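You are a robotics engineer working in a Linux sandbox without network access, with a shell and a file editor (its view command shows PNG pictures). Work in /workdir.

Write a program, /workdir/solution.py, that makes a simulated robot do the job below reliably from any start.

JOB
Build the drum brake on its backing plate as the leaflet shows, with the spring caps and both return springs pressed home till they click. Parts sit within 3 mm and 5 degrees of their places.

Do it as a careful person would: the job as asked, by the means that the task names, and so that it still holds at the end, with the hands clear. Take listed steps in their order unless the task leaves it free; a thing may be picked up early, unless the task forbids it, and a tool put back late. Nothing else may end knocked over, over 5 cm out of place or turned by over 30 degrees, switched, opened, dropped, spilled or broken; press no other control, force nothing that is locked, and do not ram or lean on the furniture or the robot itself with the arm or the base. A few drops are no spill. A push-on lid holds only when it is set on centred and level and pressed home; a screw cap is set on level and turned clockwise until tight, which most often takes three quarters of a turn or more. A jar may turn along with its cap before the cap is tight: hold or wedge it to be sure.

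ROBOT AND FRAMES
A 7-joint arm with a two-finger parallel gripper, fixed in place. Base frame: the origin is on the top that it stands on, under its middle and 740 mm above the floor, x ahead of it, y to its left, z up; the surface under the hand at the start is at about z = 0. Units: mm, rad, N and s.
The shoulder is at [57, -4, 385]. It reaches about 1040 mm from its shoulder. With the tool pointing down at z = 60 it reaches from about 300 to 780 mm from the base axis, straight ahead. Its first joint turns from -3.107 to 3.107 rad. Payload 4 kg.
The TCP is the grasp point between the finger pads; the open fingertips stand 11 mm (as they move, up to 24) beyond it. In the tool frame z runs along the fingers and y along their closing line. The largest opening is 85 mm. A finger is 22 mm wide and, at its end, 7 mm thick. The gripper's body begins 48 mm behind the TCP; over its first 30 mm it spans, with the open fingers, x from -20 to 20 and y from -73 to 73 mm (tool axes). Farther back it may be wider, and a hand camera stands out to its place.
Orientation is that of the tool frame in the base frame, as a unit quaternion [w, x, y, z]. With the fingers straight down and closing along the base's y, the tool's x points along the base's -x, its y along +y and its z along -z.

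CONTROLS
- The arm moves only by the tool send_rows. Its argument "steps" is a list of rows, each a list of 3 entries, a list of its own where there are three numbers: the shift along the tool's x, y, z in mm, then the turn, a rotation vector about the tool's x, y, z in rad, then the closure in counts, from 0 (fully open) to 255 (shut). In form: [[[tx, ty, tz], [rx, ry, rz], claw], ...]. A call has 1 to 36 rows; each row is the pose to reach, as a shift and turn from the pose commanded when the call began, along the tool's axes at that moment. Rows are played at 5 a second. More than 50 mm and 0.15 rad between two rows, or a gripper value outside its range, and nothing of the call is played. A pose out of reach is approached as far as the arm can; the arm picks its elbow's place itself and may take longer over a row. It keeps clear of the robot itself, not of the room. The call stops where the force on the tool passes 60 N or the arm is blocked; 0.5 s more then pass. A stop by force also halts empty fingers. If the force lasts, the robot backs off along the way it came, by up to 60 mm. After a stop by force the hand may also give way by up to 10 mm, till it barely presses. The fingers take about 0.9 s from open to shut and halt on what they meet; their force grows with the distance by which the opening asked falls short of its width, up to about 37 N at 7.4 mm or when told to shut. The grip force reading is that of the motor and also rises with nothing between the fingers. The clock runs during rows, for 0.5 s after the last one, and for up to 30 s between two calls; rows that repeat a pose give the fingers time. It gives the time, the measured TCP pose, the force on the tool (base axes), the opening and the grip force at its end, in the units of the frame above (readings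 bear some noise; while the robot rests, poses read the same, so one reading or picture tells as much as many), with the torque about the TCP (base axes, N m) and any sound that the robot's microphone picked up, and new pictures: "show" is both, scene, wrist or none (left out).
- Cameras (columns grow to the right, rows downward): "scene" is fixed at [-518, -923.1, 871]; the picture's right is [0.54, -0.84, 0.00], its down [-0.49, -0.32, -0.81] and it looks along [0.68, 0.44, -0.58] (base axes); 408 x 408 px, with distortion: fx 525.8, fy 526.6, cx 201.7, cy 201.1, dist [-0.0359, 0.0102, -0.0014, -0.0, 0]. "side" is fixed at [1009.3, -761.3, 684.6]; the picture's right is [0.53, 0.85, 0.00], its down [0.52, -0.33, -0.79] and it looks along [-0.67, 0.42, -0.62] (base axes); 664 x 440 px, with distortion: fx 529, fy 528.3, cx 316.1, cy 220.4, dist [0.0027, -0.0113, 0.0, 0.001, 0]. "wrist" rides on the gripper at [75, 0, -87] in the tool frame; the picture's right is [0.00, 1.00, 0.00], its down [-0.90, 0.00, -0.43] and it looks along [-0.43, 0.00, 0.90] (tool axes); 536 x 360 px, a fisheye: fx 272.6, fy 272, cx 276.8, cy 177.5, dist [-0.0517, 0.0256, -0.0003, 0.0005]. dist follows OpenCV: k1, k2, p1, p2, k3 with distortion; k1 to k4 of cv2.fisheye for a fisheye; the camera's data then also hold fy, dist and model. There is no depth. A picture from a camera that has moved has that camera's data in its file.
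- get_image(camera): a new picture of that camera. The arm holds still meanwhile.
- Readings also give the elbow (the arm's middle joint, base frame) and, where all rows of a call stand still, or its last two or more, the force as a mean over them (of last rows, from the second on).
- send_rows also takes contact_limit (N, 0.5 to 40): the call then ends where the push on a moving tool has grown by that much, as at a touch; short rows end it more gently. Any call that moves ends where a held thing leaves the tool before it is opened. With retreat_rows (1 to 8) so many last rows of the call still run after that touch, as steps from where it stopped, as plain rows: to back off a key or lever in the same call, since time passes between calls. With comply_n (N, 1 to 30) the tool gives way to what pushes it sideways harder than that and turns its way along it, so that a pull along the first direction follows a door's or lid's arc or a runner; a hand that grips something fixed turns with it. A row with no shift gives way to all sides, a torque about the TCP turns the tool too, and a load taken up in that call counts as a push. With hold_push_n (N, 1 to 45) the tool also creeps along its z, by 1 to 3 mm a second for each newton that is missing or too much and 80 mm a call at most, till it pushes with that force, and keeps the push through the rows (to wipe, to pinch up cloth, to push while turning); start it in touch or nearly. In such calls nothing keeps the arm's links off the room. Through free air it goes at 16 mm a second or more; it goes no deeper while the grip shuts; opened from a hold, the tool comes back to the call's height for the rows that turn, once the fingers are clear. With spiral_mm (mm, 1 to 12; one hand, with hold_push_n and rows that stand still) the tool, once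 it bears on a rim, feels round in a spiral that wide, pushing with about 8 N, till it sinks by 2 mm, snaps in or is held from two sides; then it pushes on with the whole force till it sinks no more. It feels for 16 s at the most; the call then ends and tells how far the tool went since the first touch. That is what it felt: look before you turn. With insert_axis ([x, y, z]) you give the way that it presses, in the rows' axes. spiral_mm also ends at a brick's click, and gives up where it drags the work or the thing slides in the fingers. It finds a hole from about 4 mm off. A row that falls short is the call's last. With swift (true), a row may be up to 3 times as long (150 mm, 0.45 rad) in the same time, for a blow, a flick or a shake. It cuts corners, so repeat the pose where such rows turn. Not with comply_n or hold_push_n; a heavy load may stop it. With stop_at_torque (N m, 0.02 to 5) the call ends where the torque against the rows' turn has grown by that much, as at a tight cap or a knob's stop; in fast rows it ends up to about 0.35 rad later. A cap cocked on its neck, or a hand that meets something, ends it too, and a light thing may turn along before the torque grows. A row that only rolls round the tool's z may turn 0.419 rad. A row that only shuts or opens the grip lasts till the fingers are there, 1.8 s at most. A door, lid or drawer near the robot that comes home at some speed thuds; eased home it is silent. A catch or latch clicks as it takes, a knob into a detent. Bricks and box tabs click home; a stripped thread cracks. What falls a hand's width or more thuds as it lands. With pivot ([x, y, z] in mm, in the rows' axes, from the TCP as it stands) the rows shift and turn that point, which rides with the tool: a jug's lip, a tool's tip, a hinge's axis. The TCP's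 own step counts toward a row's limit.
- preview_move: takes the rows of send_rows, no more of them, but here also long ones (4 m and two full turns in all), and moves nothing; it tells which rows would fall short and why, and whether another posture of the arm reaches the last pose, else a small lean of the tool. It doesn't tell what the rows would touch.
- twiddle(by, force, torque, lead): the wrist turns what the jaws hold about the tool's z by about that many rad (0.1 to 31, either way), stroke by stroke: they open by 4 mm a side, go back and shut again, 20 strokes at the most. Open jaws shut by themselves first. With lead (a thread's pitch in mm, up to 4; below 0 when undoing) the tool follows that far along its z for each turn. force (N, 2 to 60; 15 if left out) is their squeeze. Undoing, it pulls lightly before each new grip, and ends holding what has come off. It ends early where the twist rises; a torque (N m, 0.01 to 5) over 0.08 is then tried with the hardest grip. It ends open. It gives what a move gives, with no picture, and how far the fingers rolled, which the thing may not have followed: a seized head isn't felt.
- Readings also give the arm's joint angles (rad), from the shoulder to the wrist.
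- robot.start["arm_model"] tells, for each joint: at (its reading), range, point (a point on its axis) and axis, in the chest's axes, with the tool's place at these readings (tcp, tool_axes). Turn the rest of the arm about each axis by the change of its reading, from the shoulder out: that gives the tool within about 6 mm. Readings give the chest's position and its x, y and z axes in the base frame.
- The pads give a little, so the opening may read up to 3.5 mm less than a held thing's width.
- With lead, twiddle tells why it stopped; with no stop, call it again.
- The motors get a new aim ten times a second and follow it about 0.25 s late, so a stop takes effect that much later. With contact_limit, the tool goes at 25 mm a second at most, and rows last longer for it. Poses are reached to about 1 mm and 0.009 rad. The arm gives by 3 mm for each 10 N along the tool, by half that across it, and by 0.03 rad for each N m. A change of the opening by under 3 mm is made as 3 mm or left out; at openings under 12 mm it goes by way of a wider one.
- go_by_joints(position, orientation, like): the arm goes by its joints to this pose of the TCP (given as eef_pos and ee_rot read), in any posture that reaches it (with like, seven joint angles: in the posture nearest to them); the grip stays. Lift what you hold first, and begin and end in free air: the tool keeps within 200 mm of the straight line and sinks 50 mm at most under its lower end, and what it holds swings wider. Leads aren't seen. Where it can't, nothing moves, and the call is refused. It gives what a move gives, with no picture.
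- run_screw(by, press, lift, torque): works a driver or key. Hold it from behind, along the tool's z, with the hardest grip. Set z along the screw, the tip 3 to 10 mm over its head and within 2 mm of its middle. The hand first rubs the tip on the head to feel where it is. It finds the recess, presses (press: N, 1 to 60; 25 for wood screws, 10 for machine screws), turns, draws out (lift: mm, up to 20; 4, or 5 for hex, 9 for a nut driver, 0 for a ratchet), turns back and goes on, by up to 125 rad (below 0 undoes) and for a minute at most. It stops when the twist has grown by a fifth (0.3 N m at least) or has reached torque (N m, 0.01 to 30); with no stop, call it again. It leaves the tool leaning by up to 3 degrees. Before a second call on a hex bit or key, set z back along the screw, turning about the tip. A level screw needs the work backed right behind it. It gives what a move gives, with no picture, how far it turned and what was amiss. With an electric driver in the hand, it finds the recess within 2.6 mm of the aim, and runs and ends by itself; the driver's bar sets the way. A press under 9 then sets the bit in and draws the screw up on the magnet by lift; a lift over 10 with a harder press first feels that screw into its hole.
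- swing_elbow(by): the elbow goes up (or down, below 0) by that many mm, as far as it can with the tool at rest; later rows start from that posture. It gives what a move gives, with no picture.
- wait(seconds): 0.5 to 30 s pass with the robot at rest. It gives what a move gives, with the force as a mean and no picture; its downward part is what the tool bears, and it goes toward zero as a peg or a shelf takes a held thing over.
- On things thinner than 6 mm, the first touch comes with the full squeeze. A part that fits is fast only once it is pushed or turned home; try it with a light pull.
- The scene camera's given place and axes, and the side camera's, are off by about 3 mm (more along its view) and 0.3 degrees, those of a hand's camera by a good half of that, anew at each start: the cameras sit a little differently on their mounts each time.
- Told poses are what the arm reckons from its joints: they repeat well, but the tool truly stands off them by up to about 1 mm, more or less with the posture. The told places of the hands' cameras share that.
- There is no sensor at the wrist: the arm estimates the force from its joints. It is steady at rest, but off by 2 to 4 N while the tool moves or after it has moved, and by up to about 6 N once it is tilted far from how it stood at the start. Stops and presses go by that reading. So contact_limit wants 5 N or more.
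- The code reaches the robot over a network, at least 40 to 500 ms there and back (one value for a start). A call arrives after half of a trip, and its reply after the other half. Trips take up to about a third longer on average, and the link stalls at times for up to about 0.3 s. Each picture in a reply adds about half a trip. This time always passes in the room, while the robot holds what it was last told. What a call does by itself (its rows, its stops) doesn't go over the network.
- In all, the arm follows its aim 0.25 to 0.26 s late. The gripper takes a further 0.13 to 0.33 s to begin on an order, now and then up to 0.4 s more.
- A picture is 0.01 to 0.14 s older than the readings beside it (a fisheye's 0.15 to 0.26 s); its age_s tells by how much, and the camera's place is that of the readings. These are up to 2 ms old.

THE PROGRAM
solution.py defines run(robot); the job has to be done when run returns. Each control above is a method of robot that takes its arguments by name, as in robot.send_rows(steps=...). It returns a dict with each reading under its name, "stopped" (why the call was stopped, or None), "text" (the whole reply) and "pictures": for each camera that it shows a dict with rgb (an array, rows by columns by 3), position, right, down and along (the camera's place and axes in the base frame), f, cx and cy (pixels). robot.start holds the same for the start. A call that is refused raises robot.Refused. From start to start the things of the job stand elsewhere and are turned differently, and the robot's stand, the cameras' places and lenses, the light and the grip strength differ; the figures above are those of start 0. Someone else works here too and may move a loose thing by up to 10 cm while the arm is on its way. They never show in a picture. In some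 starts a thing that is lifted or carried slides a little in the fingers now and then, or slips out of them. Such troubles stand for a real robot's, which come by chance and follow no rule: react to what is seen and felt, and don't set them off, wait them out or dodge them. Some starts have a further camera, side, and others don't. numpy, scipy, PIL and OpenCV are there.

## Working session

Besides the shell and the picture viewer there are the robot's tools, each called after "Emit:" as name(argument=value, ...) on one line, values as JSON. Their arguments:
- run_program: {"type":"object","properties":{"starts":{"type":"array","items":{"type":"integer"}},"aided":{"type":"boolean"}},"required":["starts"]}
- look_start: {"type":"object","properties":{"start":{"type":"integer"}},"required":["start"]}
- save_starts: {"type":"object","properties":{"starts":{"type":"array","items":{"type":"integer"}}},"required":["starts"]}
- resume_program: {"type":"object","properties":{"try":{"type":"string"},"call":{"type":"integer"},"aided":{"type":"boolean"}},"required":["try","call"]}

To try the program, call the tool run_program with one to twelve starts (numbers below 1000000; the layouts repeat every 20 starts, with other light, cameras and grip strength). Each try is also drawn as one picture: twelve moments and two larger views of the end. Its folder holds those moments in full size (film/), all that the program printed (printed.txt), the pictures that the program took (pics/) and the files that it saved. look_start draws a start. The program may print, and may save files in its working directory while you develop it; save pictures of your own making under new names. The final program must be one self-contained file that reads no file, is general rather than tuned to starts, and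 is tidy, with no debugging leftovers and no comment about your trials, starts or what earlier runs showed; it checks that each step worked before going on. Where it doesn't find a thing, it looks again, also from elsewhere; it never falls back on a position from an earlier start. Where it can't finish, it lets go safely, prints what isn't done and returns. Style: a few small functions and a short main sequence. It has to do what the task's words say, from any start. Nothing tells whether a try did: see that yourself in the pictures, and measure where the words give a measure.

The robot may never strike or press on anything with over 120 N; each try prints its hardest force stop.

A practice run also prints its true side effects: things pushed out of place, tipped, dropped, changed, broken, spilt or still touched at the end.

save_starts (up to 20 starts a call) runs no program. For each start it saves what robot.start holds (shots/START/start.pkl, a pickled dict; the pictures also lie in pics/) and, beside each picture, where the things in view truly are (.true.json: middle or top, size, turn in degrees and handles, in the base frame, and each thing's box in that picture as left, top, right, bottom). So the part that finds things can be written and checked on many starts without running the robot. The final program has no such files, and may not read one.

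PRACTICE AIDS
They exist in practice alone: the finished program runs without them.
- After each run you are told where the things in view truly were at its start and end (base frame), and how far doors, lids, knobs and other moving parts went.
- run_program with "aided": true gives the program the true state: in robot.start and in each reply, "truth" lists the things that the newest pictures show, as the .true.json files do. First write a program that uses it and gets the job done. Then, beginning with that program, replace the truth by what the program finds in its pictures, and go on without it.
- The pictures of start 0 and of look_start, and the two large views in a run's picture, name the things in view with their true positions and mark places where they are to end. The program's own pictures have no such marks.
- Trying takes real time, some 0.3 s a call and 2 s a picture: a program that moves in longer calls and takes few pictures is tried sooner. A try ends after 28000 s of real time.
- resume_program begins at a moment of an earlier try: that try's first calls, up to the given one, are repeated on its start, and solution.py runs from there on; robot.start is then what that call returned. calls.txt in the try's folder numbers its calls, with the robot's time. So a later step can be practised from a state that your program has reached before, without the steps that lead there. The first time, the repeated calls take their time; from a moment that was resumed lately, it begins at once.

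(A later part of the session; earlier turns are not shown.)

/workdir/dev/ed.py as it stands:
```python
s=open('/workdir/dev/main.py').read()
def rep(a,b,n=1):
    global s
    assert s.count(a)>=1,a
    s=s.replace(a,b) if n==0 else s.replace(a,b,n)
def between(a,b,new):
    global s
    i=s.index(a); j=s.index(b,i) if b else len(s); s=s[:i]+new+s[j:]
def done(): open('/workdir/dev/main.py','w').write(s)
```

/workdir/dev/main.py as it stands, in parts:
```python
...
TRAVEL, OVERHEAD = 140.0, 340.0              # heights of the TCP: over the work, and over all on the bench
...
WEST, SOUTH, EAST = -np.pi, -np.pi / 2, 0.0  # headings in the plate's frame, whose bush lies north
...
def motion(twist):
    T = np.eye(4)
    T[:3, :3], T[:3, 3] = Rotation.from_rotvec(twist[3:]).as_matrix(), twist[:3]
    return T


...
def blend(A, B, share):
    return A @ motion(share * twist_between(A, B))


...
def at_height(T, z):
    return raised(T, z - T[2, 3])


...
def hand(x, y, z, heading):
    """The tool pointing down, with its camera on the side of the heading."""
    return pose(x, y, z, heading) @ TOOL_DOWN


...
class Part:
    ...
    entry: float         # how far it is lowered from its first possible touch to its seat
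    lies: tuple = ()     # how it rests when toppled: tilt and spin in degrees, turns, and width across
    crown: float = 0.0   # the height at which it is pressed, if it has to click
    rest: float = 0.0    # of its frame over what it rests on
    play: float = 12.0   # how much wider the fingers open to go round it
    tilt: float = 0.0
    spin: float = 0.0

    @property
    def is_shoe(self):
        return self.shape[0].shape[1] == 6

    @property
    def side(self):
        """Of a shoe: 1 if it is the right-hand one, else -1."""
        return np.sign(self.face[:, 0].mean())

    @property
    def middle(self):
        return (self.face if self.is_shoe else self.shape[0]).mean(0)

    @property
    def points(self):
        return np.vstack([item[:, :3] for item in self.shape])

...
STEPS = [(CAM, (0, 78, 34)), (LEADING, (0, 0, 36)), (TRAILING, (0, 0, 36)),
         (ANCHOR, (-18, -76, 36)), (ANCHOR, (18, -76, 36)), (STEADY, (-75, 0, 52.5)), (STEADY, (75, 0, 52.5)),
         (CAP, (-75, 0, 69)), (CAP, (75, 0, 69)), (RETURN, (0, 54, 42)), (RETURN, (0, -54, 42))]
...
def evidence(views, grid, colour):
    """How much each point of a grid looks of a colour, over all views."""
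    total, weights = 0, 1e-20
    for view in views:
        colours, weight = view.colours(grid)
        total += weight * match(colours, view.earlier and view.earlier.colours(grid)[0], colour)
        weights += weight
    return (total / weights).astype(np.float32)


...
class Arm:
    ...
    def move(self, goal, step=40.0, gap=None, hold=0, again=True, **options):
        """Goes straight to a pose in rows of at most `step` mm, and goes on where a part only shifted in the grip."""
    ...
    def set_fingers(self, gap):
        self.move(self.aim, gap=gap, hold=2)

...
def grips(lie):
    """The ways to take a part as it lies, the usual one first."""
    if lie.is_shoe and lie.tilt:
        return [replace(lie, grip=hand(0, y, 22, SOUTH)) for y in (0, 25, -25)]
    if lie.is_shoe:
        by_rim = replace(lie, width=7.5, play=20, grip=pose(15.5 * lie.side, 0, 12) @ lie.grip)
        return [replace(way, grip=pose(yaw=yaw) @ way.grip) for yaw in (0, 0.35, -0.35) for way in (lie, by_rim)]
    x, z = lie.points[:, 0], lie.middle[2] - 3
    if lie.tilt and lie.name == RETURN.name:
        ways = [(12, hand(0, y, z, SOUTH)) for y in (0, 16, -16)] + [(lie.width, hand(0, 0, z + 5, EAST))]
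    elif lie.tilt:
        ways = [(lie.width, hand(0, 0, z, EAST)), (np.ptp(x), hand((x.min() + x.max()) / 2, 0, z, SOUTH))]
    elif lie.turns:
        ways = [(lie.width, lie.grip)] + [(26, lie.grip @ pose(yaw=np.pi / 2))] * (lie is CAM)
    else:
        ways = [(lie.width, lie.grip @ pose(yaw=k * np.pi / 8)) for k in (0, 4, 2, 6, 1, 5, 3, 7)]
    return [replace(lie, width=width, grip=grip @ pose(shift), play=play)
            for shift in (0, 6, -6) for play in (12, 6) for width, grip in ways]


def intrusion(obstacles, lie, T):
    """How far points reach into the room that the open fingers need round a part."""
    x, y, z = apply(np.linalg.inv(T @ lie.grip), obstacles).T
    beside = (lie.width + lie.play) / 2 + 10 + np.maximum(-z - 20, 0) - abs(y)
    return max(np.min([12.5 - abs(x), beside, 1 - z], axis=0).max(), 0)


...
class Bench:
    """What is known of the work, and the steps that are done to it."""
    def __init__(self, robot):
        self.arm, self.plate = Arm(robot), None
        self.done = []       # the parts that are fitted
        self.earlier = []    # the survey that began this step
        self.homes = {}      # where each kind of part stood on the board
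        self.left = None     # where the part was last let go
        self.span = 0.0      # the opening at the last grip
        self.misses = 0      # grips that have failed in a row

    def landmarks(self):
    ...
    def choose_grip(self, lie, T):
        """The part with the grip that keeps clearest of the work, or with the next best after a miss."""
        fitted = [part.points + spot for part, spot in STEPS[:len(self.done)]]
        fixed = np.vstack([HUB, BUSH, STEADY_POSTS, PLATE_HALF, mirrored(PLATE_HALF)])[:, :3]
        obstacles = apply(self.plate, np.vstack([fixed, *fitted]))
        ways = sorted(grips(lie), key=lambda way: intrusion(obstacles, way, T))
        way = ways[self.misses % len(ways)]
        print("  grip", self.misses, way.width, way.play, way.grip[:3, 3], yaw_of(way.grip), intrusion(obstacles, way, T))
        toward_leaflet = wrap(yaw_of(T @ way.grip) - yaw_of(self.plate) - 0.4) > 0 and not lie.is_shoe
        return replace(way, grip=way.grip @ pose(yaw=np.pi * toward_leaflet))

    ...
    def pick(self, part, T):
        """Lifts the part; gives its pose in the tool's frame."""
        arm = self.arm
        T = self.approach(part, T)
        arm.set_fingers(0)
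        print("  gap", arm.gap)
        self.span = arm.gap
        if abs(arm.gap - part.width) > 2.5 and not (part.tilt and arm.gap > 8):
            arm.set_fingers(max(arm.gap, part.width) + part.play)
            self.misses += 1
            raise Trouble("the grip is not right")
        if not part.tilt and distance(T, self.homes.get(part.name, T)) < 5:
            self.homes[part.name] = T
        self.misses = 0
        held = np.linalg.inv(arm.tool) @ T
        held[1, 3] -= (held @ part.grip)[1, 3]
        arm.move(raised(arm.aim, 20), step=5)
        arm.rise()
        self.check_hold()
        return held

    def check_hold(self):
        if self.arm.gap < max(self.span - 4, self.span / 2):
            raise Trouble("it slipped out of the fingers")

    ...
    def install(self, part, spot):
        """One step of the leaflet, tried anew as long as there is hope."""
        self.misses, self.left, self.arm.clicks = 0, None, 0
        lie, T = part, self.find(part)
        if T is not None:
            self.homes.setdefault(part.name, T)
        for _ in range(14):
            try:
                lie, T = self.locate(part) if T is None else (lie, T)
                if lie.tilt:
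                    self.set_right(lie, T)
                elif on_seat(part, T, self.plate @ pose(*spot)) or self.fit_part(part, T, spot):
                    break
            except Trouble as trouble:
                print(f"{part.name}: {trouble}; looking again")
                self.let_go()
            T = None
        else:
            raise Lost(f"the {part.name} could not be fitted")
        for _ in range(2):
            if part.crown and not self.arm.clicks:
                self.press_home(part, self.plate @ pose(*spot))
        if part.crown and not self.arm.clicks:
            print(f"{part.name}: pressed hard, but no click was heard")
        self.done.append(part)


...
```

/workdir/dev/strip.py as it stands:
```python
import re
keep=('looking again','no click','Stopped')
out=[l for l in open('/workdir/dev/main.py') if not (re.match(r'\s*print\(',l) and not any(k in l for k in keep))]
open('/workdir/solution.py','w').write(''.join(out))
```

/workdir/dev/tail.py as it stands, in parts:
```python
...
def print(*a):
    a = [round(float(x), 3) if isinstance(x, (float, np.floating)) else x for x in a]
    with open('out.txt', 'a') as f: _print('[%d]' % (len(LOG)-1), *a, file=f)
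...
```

View /workdir/pics/a0.png

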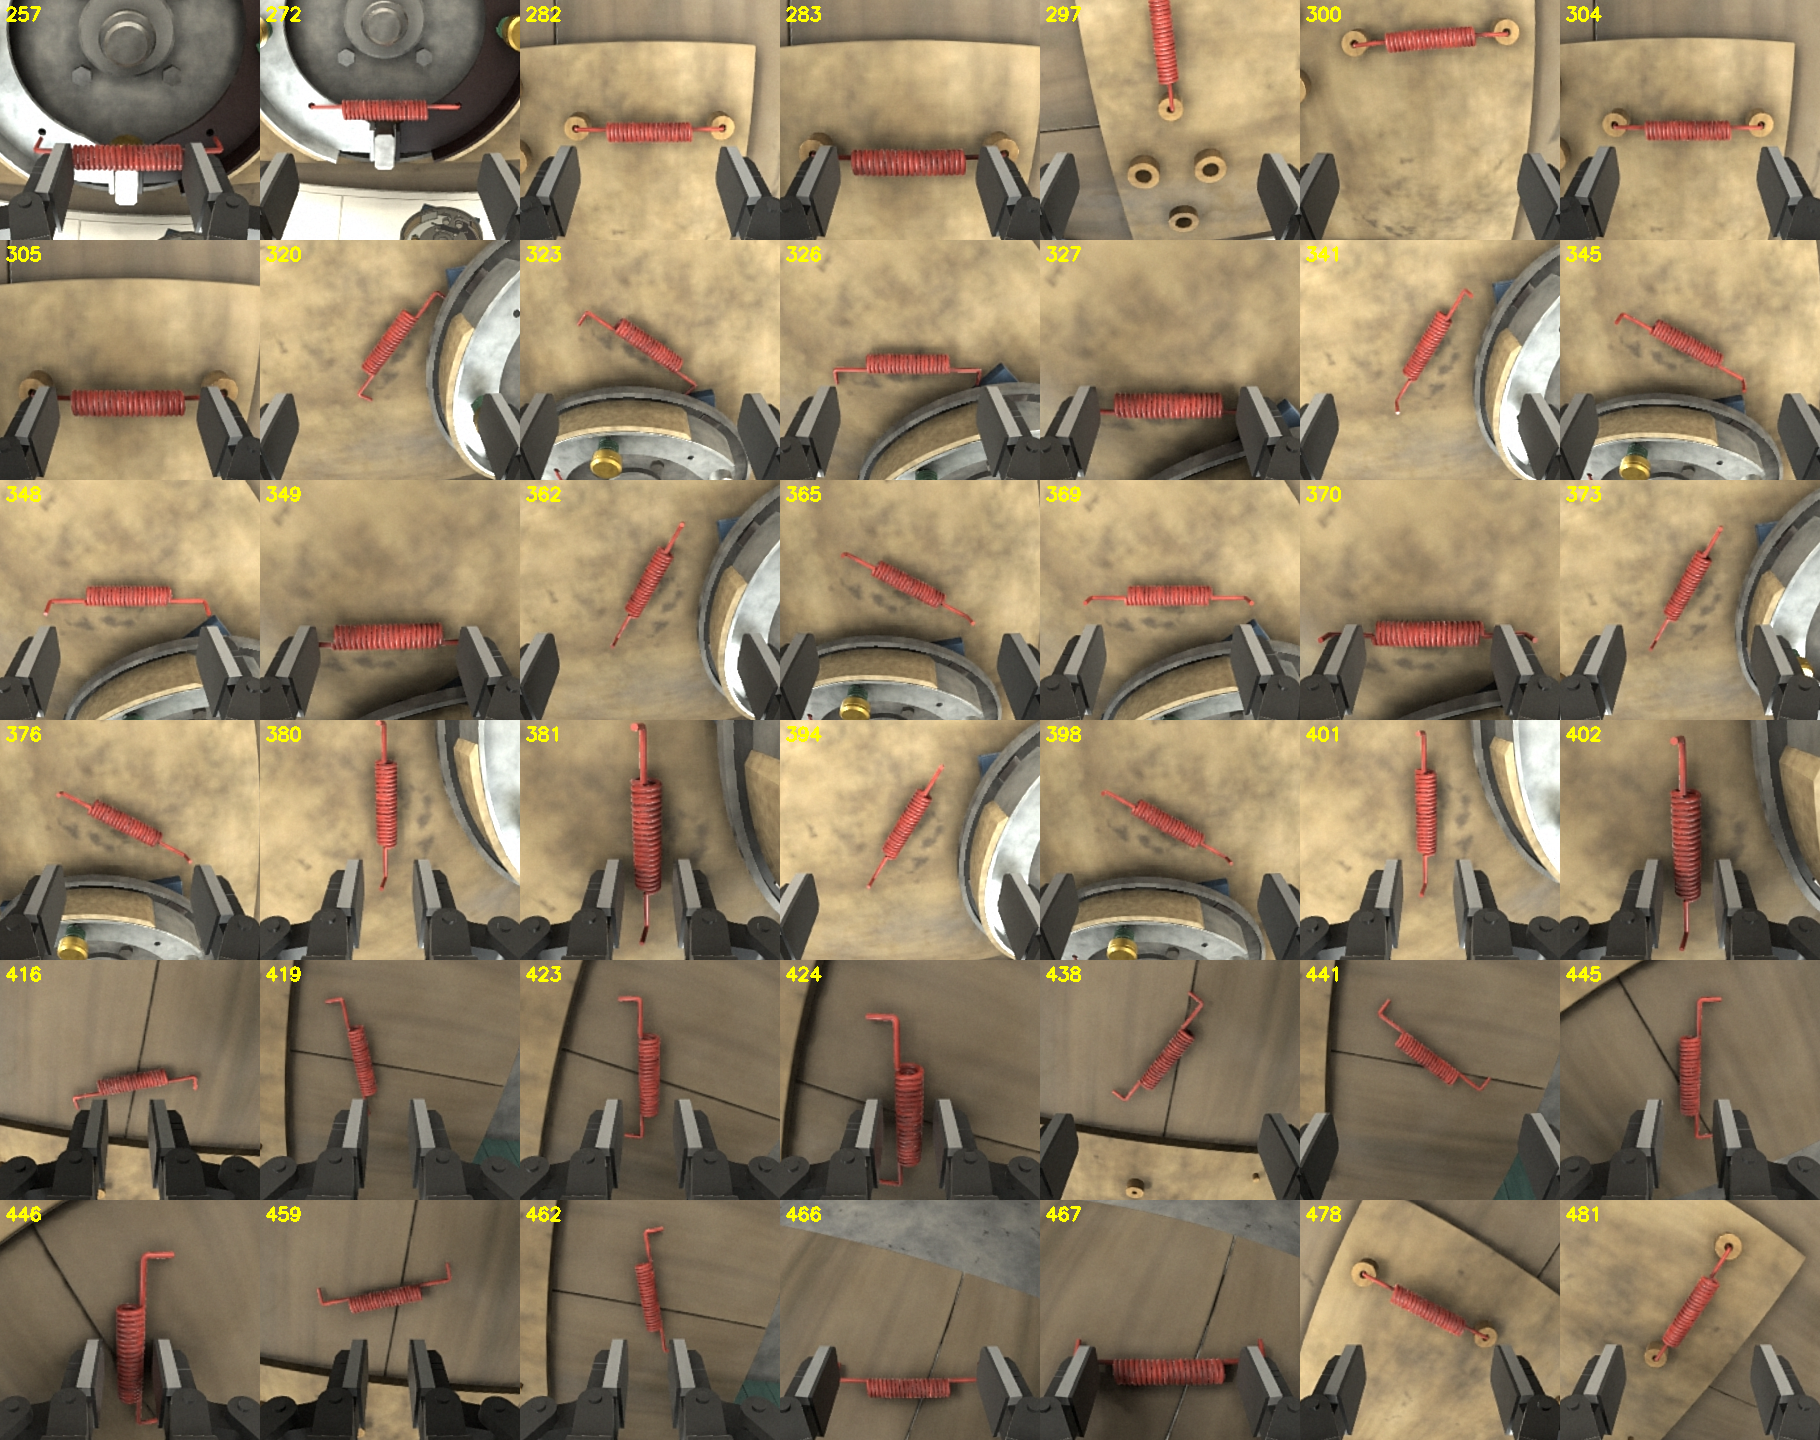

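```bash
cd /workdir/dev; cat > /tmp/e.py <<'EOF'
import sys; sys.path.insert(0,'/workdir/dev')
from ed import *
rep("lie.points[:, 0], lie.middle[2] - 3","lie.points[:, 0], lie.middle[2] - 4")
rep("[(lie.width, hand(0, 0, z + 5, EAST))]","[(lie.width, hand(0, 0, z + 6, EAST))]")
rep('''        ways = sorted(grips(lie), key=lambda way: intrusion(obstacles, way, T))
''','''        ways = sorted(grips(lie), key=lambda way: intrusion(obstacles, way, T) + 4 * way.is_shallow)
''')
rep('''    @property
    def side(self):''','''    @property
    def is_shallow(self):
        """Whether the grip takes a toppled part above its middle."""
        return bool(self.lies and self.tilt) and self.grip[2, 3] > self.middle[2]

    @property
    def side(self):''')
rep('''        self.misses = 0
        held = np''','''        self.misses = self.misses + 1 if part.tilt else 0
        held = np''')
rep('''        self.check_hold()
        return held
''','''        self.check_hold()
        self.misses = 0
        return held
''')
rep("for _ in range(14):","for _ in range(24):")
done()
EOF
python /tmp/e.py; cat > x6.py <<'EOF'

_place, _carry, _install, _init_b = Bench.place, Bench.carry, Bench.install, Bench.__init__
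def binit(self, robot):
    _init_b(self, robot); self.done = [p for p, _ in STEPS[:9]]; self.skip = 9; self.to_drop = False
    self.rng = np.random.default_rng(int(_time.time())); self.drops = 0
def install(self, part, spot):
    if self.skip: self.skip -= 1; return
    self.drops = 2; self.part = part
    _install(self, part, spot)
def place(self, part, spot, held):
    if self.drops: self.drops -= 1; self.to_drop = True
    return _place(self, part, spot, held)
def carry(self, goal):
    if self.to_drop:
        self.to_drop = False; arm, rng = self.arm, self.rng
        share = rng.uniform(0.3, 0.85); a = rng.uniform(0, 6.28); tilt = rng.uniform(0.0, 0.25)
        level = blend(arm.aim, at_height(goal, TRAVEL), share)
        arm.move(level @ motion([0, 0, 0, tilt * np.cos(a), tilt * np.sin(a), 0]))
        arm.set_fingers(self.span + 14); arm.move(level, gap=0, hold=4)
        print('DROP', self.part.name, share)
        self.check_hold()
    _carry(self, goal)
Bench.install, Bench.carry, Bench.place, Bench.__init__ = install, carry, place, binit
EOF
cd ..; cat dev/main.py dev/tail.py dev/x6.py > solution.py; python -c "import solution"; for s in 101 107; do grep go_by runs/021_start$s/calls.txt | tail -9 | cut -d' ' -f1 | tr '\n' ' '; echo; done
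```

```text
182 200 202 204 206 226 228 230 232 
180 198 200 202 204 225 227 229 231 
```

Emit:
resume_program(try="021_start101", call=199, aided=true)

```text
start 101: the program crashed; ended at 482 s after 1 calls; force stops 0; side effects: none; picture: runs/023_start101/film.png
truly, at the start (base frame, mm): brake cam middle [310.0, 625.0, 30.0], turned 90.0 degrees; leading brakeshoe middle [402.0, 129.0, 27.0], turned 90.0 degrees; anchor pin middle [370.0, 600.0, 26.0], turned 90.0 degrees; steady spring middle [310.0, 40.0, 20.0], turned 90.0 degrees; trailing brakeshoe middle [403.0, 511.0, 27.0], turned 90.0 degrees; anchor pin middle [370.0, 652.0, 26.0], turned 90.0 degrees; steady spring middle [310.0, -12.0, 20.0], turned 90.0 degrees; spring cap middle [367.0, 40.0, 17.0], turned 90.0 degrees; return spring middle [472.0, 15.0, 25.0], turned 180.0 degrees; spring cap middle [367.0, -12.0, 17.0], turned 90.0 degrees; return spring middle [472.0, 625.0, 25.0], turned 180.0 degrees; backing plate middle [395.0, 320.0, 47.0], turned 90.0 degrees; brake board middle [405.0, 320.0, 12.0], turned 90.0 degrees
truly, at the end (base frame, mm): brake cam middle [317.0, 320.0, 53.0], turned 89.0 degrees; leading brakeshoe middle [392.0, 268.0, 51.0], turned 90.0 degrees; anchor pin middle [471.0, 302.0, 50.0], turned 91.0 degrees; steady spring middle [395.0, 395.0, 61.0], turned 90.0 degrees; trailing brakeshoe middle [392.0, 373.0, 51.0], turned 89.0 degrees; anchor pin middle [471.0, 338.0, 50.0], turned 90.0 degrees; steady spring middle [395.0, 245.0, 61.0], turned 91.0 degrees; spring cap middle [395.0, 395.0, 74.0], turned 89.0 degrees; return spring middle [472.0, 15.0, 25.0], turned 180.0 degrees; spring cap middle [395.0, 245.0, 74.0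], turned 90.0 degrees; return spring middle [472.0, 625.0, 25.0], turned 180.0 degrees; backing plate middle [395.0, 320.0, 47.0], turned 90.0 degrees; brake board middle [405.0, 320.0, 12.0], turned 90.0 degrees; brake leaflet middle [136.0, 371.0, 133.0], turned 91.0 degrees
Traceback (most recent call last):
  File "solution.py", line 1058, in run
    spy = Spy(robot); _run(spy); spy.get_image(camera='wrist')
                      ~~~~^^^^^
  File "solution.py", line 1005, in run
    bench.find_plate()
    ~~~~~~~~~~~~~~~~^^
  File "solution.py", line 673, in find_plate
    guesses = [T for T, _ in search(fixed, np.eye(4), ((-300, 900), (-850, 850)), PLATE_FACE, "grey", 0, 4, 3)]
                             ~~~~~~^^^^^^^^^^^^^^^^^^^^^^^^^^^^^^^^^^^^^^^^^^^^^^^^^^^^^^^^^^^^^^^^^^^^^^^^^^^
  File "solution.py", line 458, in search
    picture = evidence(views, grid, colour)
  File "solution.py", line 438, in evidence
    return (total / weights).astype(np.float32)
           ^^^^^^^^^^^^^^^^^^^^^^^^
AttributeError: 'float' object has no attribute 'astype'
```

Emit:
resume_program(try="021_start107", call=197, aided=true)

```text
start 107: the program crashed; ended at 476 s after 1 calls; force stops 0; side effects: none; picture: runs/024_start107/film.png
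truly, at the start (base frame, mm): brake cam middle [675.0, -260.0, 30.0], turned 0.0 degrees; leading brakeshoe middle [179.0, -352.0, 27.0], turned 0.0 degrees; anchor pin middle [650.0, -320.0, 26.0], turned 0.0 degrees; steady spring middle [90.0, -260.0, 20.0], turned 0.0 degrees; trailing brakeshoe middle [560.0, -353.0, 27.0], turned 0.0 degrees; anchor pin middle [702.0, -320.0, 26.0], turned 0.0 degrees; steady spring middle [38.0, -260.0, 20.0], turned 0.0 degrees; spring cap middle [90.0, -317.0, 17.0], turned 0.0 degrees; return spring middle [65.0, -422.0, 25.0], turned 90.0 degrees; spring cap middle [38.0, -317.0, 17.0], turned 0.0 degrees; return spring middle [675.0, -422.0, 25.0], turned 90.0 degrees; brake leaflet middle [351.0, -57.0, 133.0], turned -9.0 degrees; backing plate middle [370.0, -345.0, 47.0], turned 0.0 degrees; brake board middle [370.0, -355.0, 12.0], turned 0.0 degrees; blue shorts middle [874.0, -155.0, 33.0], its own corners (two of the hem, then the upper outer ends) [[926.0, -164.0, 1.0], [921.0, -46.0, 1.0], [813.0, -32.0, 3.0], [786.0, -181.0, 3.0]], the middle of its top edge [858.0, -77.0, 1.0], 18% lying open
truly, at the end (base frame, mm): brake cam middle [370.0, -267.0, 53.0], turned -1.0 degrees; leading brakeshoe middle [317.0, -342.0, 51.0], turned 0.0 degrees; anchor pin middle [352.0, -421.0, 50.0], turned 1.0 degrees; steady spring middle [445.0, -345.0, 61.0], turned 3.0 degrees; trailing brakeshoe middle [423.0, -343.0, 51.0], turned 0.0 degrees; anchor pin middle [388.0, -421.0, 50.0], turned -1.0 degrees; steady spring middle [294.0, -345.0, 61.0], turned 4.0 degrees; spring cap middle [445.0, -345.0, 74.0], turned 2.0 degrees; return spring middle [65.0, -422.0, 25.0], turned 90.0 degrees; spring cap middle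 [295.0, -345.0, 74.0], turned 0.0 degrees; return spring middle [675.0, -422.0, 25.0], turned 90.0 degrees; backing plate middle [370.0, -345.0, 47.0], turned 0.0 degrees; brake board middle [370.0, -355.0, 12.0], turned 0.0 degrees; brake leaflet middle [351.0, -57.0, 133.0], turned -9.0 degrees
Traceback (most recent call last):
  File "solution.py", line 1058, in run
    spy = Spy(robot); _run(spy); spy.get_image(camera='wrist')
                      ~~~~^^^^^
  File "solution.py", line 1005, in run
    bench.find_plate()
    ~~~~~~~~~~~~~~~~^^
  File "solution.py", line 673, in find_plate
    guesses = [T for T, _ in search(fixed, np.eye(4), ((-300, 900), (-850, 850)), PLATE_FACE, "grey", 0, 4, 3)]
                             ~~~~~~^^^^^^^^^^^^^^^^^^^^^^^^^^^^^^^^^^^^^^^^^^^^^^^^^^^^^^^^^^^^^^^^^^^^^^^^^^^
  File "solution.py", line 458, in search
    picture = evidence(views, grid, colour)
  File "solution.py", line 438, in evidence
    return (total / weights).astype(np.float32)
           ^^^^^^^^^^^^^^^^^^^^^^^^
AttributeError: 'float' object has no attribute 'astype'
```

```bash
cd /workdir; ls runs | tail -3; for d in runs/02[34]*; do echo "## $d"; grep -E 'DROP|examined|grip |again|Stopped|STOP|no click|calls|placed|gap' $d/out.txt | sed -E 's/examined \[[^]]*\] \[[^]]*\]/ex/; s/; looking again//; s/ +/ /g' | cut -c1-80 | tr '\n' ';'; echo; done
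```

```text
022_start102
023_start101
024_start107
## runs/023_start101
[1] calls 2 real 2.685 cpu 0.048;
## runs/024_start107
[1] calls 2 real 1.916 cpu 0.052;
```

```bash
cd /workdir/dev; cat > /tmp/e.py <<'EOF'
import sys; sys.path.insert(0,'/workdir/dev')
from ed import *
rep("total, weights = 0, 1e-20","total, weights = np.zeros(grid.shape[:-1]), 1e-20")
done()
EOF
python /tmp/e.py; cd ..; cat dev/main.py dev/tail.py dev/x6.py > solution.py; python -c "import solution"
```

```text
(no output)
```

Emit:
resume_program(try="021_start107", call=197, aided=true)

```text
start 107: the program ran to its end; ended at 1852 s after 393 calls; force stops 0; side effects: none; picture: runs/025_start107/film.png
truly, at the start (base frame, mm): brake cam middle [675.0, -260.0, 30.0], turned 0.0 degrees; leading brakeshoe middle [179.0, -352.0, 27.0], turned 0.0 degrees; anchor pin middle [650.0, -320.0, 26.0], turned 0.0 degrees; steady spring middle [90.0, -260.0, 20.0], turned 0.0 degrees; trailing brakeshoe middle [560.0, -353.0, 27.0], turned 0.0 degrees; anchor pin middle [702.0, -320.0, 26.0], turned 0.0 degrees; steady spring middle [38.0, -260.0, 20.0], turned 0.0 degrees; spring cap middle [90.0, -317.0, 17.0], turned 0.0 degrees; return spring middle [65.0, -422.0, 25.0], turned 90.0 degrees; spring cap middle [38.0, -317.0, 17.0], turned 0.0 degrees; return spring middle [675.0, -422.0, 25.0], turned 90.0 degrees; brake leaflet middle [351.0, -57.0, 133.0], turned -9.0 degrees; backing plate middle [370.0, -345.0, 47.0], turned 0.0 degrees; brake board middle [370.0, -355.0, 12.0], turned 0.0 degrees; blue shorts middle [874.0, -155.0, 33.0], its own corners (two of the hem, then the upper outer ends) [[926.0, -164.0, 1.0], [921.0, -46.0, 1.0], [813.0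, -32.0, 3.0], [786.0, -181.0, 3.0]], the middle of its top edge [858.0, -77.0, 1.0], 18% lying open
truly, at the end (base frame, mm): brake cam middle [370.0, -267.0, 53.0], turned -1.0 degrees; leading brakeshoe middle [317.0, -342.0, 51.0], turned 0.0 degrees; anchor pin middle [352.0, -421.0, 50.0], turned 1.0 degrees; steady spring middle [445.0, -345.0, 61.0], turned 3.0 degrees; trailing brakeshoe middle [423.0, -343.0, 51.0], turned 0.0 degrees; anchor pin middle [388.0, -421.0, 50.0], turned -1.0 degrees; steady spring middle [295.0, -345.0, 61.0], turned 4.0 degrees; spring cap middle [445.0, -345.0, 74.0], turned 2.0 degrees; return spring middle [370.0, -291.0, 54.0], turned 0.0 degrees; spring cap middle [295.0, -345.0, 74.0], turned 0.0 degrees; return spring middle [370.0, -399.0, 54.0], turned 0.0 degrees; backing plate middle [370.0, -345.0, 47.0], turned 0.0 degrees; brake board middle [370.0, -355.0, 12.0], turned 0.0 degrees; brake leaflet middle [351.0, -57.0, 133.0], turned -9.0 degrees
```

Emit:
resume_program(try="021_start101", call=199, aided=true)

```text
start 101: the program ran to its end; ended at 2388 s after 465 calls; force stops 0; side effects: none; picture: runs/026_start101/film.png
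truly, at the start (base frame, mm): brake cam middle [310.0, 625.0, 30.0], turned 90.0 degrees; leading brakeshoe middle [402.0, 129.0, 27.0], turned 90.0 degrees; anchor pin middle [370.0, 600.0, 26.0], turned 90.0 degrees; steady spring middle [310.0, 40.0, 20.0], turned 90.0 degrees; trailing brakeshoe middle [403.0, 511.0, 27.0], turned 90.0 degrees; anchor pin middle [370.0, 652.0, 26.0], turned 90.0 degrees; steady spring middle [310.0, -12.0, 20.0], turned 90.0 degrees; spring cap middle [367.0, 40.0, 17.0], turned 90.0 degrees; return spring middle [472.0, 15.0, 25.0], turned 180.0 degrees; spring cap middle [367.0, -12.0, 17.0], turned 90.0 degrees; return spring middle [472.0, 625.0, 25.0], turned 180.0 degrees; backing plate middle [395.0, 320.0, 47.0], turned 90.0 degrees; brake board middle [405.0, 320.0, 12.0], turned 90.0 degrees
truly, at the end (base frame, mm): brake cam middle [318.0, 321.0, 53.0], turned 89.0 degrees; leading brakeshoe middle [392.0, 268.0, 51.0], turned 89.0 degrees; anchor pin middle [472.0, 302.0, 50.0], turned 91.0 degrees; steady spring middle [396.0, 396.0, 61.0], turned 91.0 degrees; trailing brakeshoe middle [393.0, 374.0, 51.0], turned 90.0 degrees; anchor pin middle [472.0, 339.0, 50.0], turned 89.0 degrees; steady spring middle [395.0, 246.0, 61.0], turned 90.0 degrees; spring cap middle [396.0, 396.0, 74.0], turned 89.0 degrees; return spring middle [341.0, 321.0, 54.0], turned 90.0 degrees; spring cap middle [395.0, 246.0, 74.0], turned 90.0 degrees; return spring middle [440.0, 422.0, 24.0], turned 146.0 degrees; backing plate middle [395.0, 321.0, 47.0], turned 90.0 degrees; brake board middle [405.0, 320.0, 12.0], turned 90.0 degrees; brake leaflet middle [136.0, 371.0, 133.0], turned 91.0 degrees
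```

```bash
cd /workdir; cat > dev/rep2.sh <<'EOF'
for d in "$@"; do echo "## $d"; grep -E 'DROP|examined|grip [1-9]|grip 0 (54|12)|again|Stopped|STOP|no click|calls|placed' $d/out.txt | sed -E 's/examined \[[^]]*\] \[[^]]*\]/ex/; s/; looking again//; s/return spring:?//; s/placed \[.*\]/placed/; s/ +/ /g' | cut -c1-70 | tr '\n' ';'; echo; done
EOF
bash dev/rep2.sh runs/02[56]*
```

```text
## runs/025_start107
[17] grip 0 54 12 [ 0. 0. 15.] -1.571 0;[26] DROP 0.4;[26] it slipped out of the fingers;[38] ex 79.0 [ 155.57 -344.74 0.19] -0.62 0.947;[38] grip 0 12 12 [ 0. 0. 13.7] -1.571 0;[58] ex 79.0 [ -64.57 -362.1 -11.81] 0.348 0.918;[76] ex 0.0 [ 64.76 -421.45 13. ] 1.566 0.893;[76] grip 0 54 12 [ 0. 0. 15.] -1.571 0;[86] DROP 0.346;[86] it slipped out of the fingers;[98] ex 79.0 [ 132.5 -355.06 0.19] -0.574 0.954;[98] grip 0 12 12 [ 0. 0. 13.7] -1.571 0;[118] ex 79.0 [ -63.3 -362.15 -11.81] 0.344 0.939;[136] ex 0.0 [ 64.41 -421.74 13. ] 1.562 0.893;[136] grip 0 54 12 [ 0. 0. 15.] -1.571 0;[157] placed 0.855;[164] grip 0 54 12 [ 0. 0. 15.] -1.571 0;[173] DROP 0.542;[173] it slipped out of the fingers;[185] ex 159.0 [ 491.55 -392.56 0.2 ] -0.812 0.927;[185] grip 0 12 6 [-0. 22. 13.7] -1.571 3.721;[205] ex 99.0 [ -61.59 -360.83 -11.8 ] 0.367 0.939;[205] grip 0 12 12 [ 0. 0. 13.7] -1.571 0;[225] ex 79.0 [ -65.22 -363.55 -11.81] 0.339 0.915;[243] ex 0.0 [ 64.45 -420.68 13. ] 1.566 0.889;[243] grip 0 54 12 [ 0. 0. 15.] -1.571 0;[253] DROP 0.8;[253] it slipped out of the fingers;[265] ex 159.0 [ 318.47 -396.82 40.7 ] 1.713 0.597;[265] grip 0 12 12 [ 0. 0. 13.7] -1.571 0;[270] the fingers did not get round it;[276] ex 139.0 [ 317.37 -400.45 53.06] 1.721 0.654;[276] grip 1 12 12 [ 0. 16. 13.7] -1.571 0;[280] it is no longer where it lay;[293] ex 159.0 [ 319.1 -398.25 45.28] 1.726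 0.592;[293] grip 1 12 6 [ 0. 0. 13.7] -1.571 0;[299] the fingers did not get round it;[305] ex 139.0 [ 316.68 -399.7 50.86] 1.722 0.675;[305] grip 2 12 12 [ 0. -6. 13.7] -1.571 0;[316] STOP ['move:562', 'touch:836', 'set_down:899', 'fetch:919', 'set;[317] it slipped out of the fingers;[330] ex 79.0 [ -49.3 -355.6 -11.81] -2.805 0.972;[330] grip 0 12 12 [ 0. 0. 13.7] -1.571 0;[350] ex 79.0 [ -64.7 -362.52 -11.81] 0.346 0.914;[368] ex 0.0 [ 64.64 -421.09 13. ] 1.561 0.907;[368] grip 0 54 12 [ 0. 0. 15.] -1.571 0;[390] placed 0.909;[393] calls 394 real 2095.584 cpu 472.814;
## runs/026_start101
[29] grip 0 54 12 [ 0. 0. 15.] -1.571 0;[38] DROP 0.742;[38] it slipped out of the fingers;[50] ex 159.0 [375.65 245.58 44.73] -2.992 0.562;[50] grip 0 12 12 [ 0. -22. 13.7] -1.571 0;[71] ex 79.0 [ 411.95 -112.67 -11.81] -1.083 0.959;[71] grip 0 12 12 [ 0. 0. 13.7] -1.571 0;[91] ex 79.0 [ 410.82 -114.98 -11.81] 1.914 0.941;[109] ex 0.0 [471.4 13.53 13. ] 3.137 0.892;[109] grip 0 54 12 [ 0. 0. 15.] -1.571 0;[119] DROP 0.499;[119] it slipped out of the fingers;[131] ex 179.0 [422.63 182.9 0.16] -2.185 0.932;[131] grip 0 12 12 [ 0. 0. 13.7] -1.571 0;[151] ex 79.0 [404.33 -98.83 -11.81] -1.232 0.976;[151] grip 0 12 12 [ 0. 0. 13.7] -1.571 0;[171] ex 79.0 [ 410.91 -115.74 -11.81] 1.914 0.963;[189] ex 0.0 [471.33 13.81 13. ] 3.139 0.909;[189] grip 0 54 12 [ 0. 0. 15.] -1.571 0;[209] placed 0.827;[216] grip 0 54 12 [ 0. 0. 15.] -1.571 0;[225] DROP 0.616;[225] it slipped out of the fingers;[237] ex 179.0 [439.93 421.16 0.16] 0.99 0.849;[237] grip 0 54 12 [ 6. 0. 19.7] 0.0 4.711;[241] the fingers did not get round it;[247] ex 179.0 [439.73 421.55 0.16] 0.988 0.882;[247] grip 1 54 6 [ 6. 0. 19.7] 0.0 4.538;[251] the fingers did not get round it;[257] ex 179.0 [439.81 421.34 0.16] 0.988 0.869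;[257] grip 2 12 12 [ 0. 10. 13.7] -1.571 11.298;[261] the fingers did not get round it;[267] ex 179.0 [439.83 421.23 0.16] -2.154 0.822;[267] grip 3 12 6 [-0. 22. 13.7] -1.571 11.299;[271] the fingers did not get round it;[277] ex 179.0 [439.82 421.42 0.16] 0.985 0.879;[277] grip 4 12 12 [ 0. -22. 13.7] -1.571 11.415;[281] the fingers did not get round it;[287] ex 179.0 [439.57 421.53 0.16] -2.158 0.852;[287] grip 5 12 6 [ -0. -10. 13.7] -1.571 11.515;[291] the fingers did not get round it;[297] ex 179.0 [439.71 421.43 0.16] 0.984 0.86;[297] grip 6 12 12 [ 0. -22. 13.7] -1.571 11.518;[301] the fingers did not get round it;[307] ex 179.0 [439.89 421.24 0.16] -2.157 0.865;[307] grip 7 12 6 [ 0. 0. 13.7] -1.571 11.438;[311] the fingers did not get round it;[317] ex 179.0 [439.91 421.31 0.16] 0.983 0.885;[317] grip 8 12 12 [ 0. -6. 13.7] -1.571 11.595;[321] the fingers did not get round it;[327] ex 179.0 [439.78 421.41 0.16] 0.982 0.845;[327] grip 9 12 6 [ 0. 0. 13.7] -1.571 11.665;[331] the fingers did not get round it;[337] ex 179.0 [439.84 421.61 0.16] 0.982 0.883;[337] grip 10 12 12 [ 0. -16. 13.7] -1.571 11.966;[341] the fingers did not get round it;[347] ex 179.0 [439.95 421.3 0.16] 0.981 0.835;[347] grip 11 12 6 [ 0. -16. 13.7] -1.571 11.711;[351] the fingers did not get round it;[357] ex 179.0 [439.56 421.23 0.16] -2.162 0.832;[357] grip 12 12 12 [ 0. -22. 13.7] -1.571 12.317;[361] the fingers did not get round it;[367] ex 179.0 [440.11 421.48 0.16] 0.979 0.857;[367] grip 13 12 6 [ -0. -10. 13.7] -1.571 12.235;[371] the fingers did not get round it;[377] ex 179.0 [439.87 421.33 0.16] 0.977 0.874;[377] grip 14 12 12 [ 0. 16. 13.7] -1.571 12.323;[381] the fingers did not get round it;[387] ex 179.0 [440.11 421.05 0.16] -2.163 0.86;[387] grip 15 12 6 [ 0. -6. 13.7] -1.571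 12.005;[391] the fingers did not get round it;[397] ex 179.0 [439.94 421.35 0.16] 0.977 0.824;[397] grip 16 12 6 [-0. 6. 13.7] -1.571 12.335;[401] the fingers did not get round it;[407] ex 179.0 [440.05 421.35 0.16] -2.166 0.845;[407] grip 17 12 12 [ 0. -16. 13.7] -1.571 12.382;[411] the fingers did not get round it;[417] ex 179.0 [440.08 421.13 0.16] -2.168 0.84;[417] grip 18 12 6 [ 0. -16. 13.7] -1.571 12.415;[421] the fingers did not get round it;[427] ex 179.0 [440.01 421.4 0.16] 0.976 0.858;[427] grip 19 12 12 [-0. 22. 13.7] -1.571 12.371;[431] the fingers did not get round it;[437] ex 179.0 [440.43 421.17 0.16] 0.972 0.845;[437] grip 20 54 12 [ 0. 0. 19.7] 0.0 10.77;[441] the fingers did not get round it;[447] ex 179.0 [440.11 421.29 0.16] 0.973 0.84;[447] grip 21 54 6 [ 0. 0. 19.7] 0.0 10.833;[451] the fingers did not get round it;[457] ex 179.0 [439.99 421.38 0.16] 0.972 0.869;[457] grip 22 54 12 [-6. 0. 19.7] 0.0 12.21;[461] the fingers did not get round it;[462] Stopped: the could not be fitted. Not fitted: return spring;[465] calls 466 real 2887.639 cpu 769.555;
```

```bash
cd /workdir; python dev/strip.py; awk 'length>120{print FNR": "length}' solution.py; python -c "import solution"; cp solution.py dev/final_v2.py; diff dev/final_v1.py solution.py; grep -n -E 'print|open\(|truth|pickle' solution.py; md5sum solution.py
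```

```text
214a215,219
>     def is_shallow(self):
>         """Whether the grip takes a toppled part above its middle."""
>         return bool(self.lies and self.tilt) and self.grip[2, 3] > self.middle[2]
> 
>     @property
428c433
<     total, weights = 0, 1e-20
---
>     total, weights = np.zeros(grid.shape[:-1]), 1e-20
600c605
<     x, z = lie.points[:, 0], lie.middle[2] - 3
---
>     x, z = lie.points[:, 0], lie.middle[2] - 4
602c607
<         ways = [(12, hand(0, y, z, SOUTH)) for y in (0, 16, -16)] + [(lie.width, hand(0, 0, z + 5, EAST))]
---
>         ways = [(12, hand(0, y, z, SOUTH)) for y in (0, 16, -16)] + [(lie.width, hand(0, 0, z + 6, EAST))]
754c759
<         ways = sorted(grips(lie), key=lambda way: intrusion(obstacles, way, T))
---
>         ways = sorted(grips(lie), key=lambda way: intrusion(obstacles, way, T) + 4 * way.is_shallow)
791c796
<         self.misses = 0
---
>         self.misses = self.misses + 1 if part.tilt else 0
796a802
>         self.misses = 0
961c967
<         for _ in range(14):
---
>         for _ in range(24):
975:                print(f"{part.name}: {trouble}; looking again")
984:            print(f"{part.name}: pressed hard, but no click was heard")
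995:        print(f"Stopped: {reason}. Not fitted:", ", ".join(part.name for part, _ in STEPS[len(bench.done):]))
2aa6df9f3b242d38d438a0a16669d719  solution.py
```

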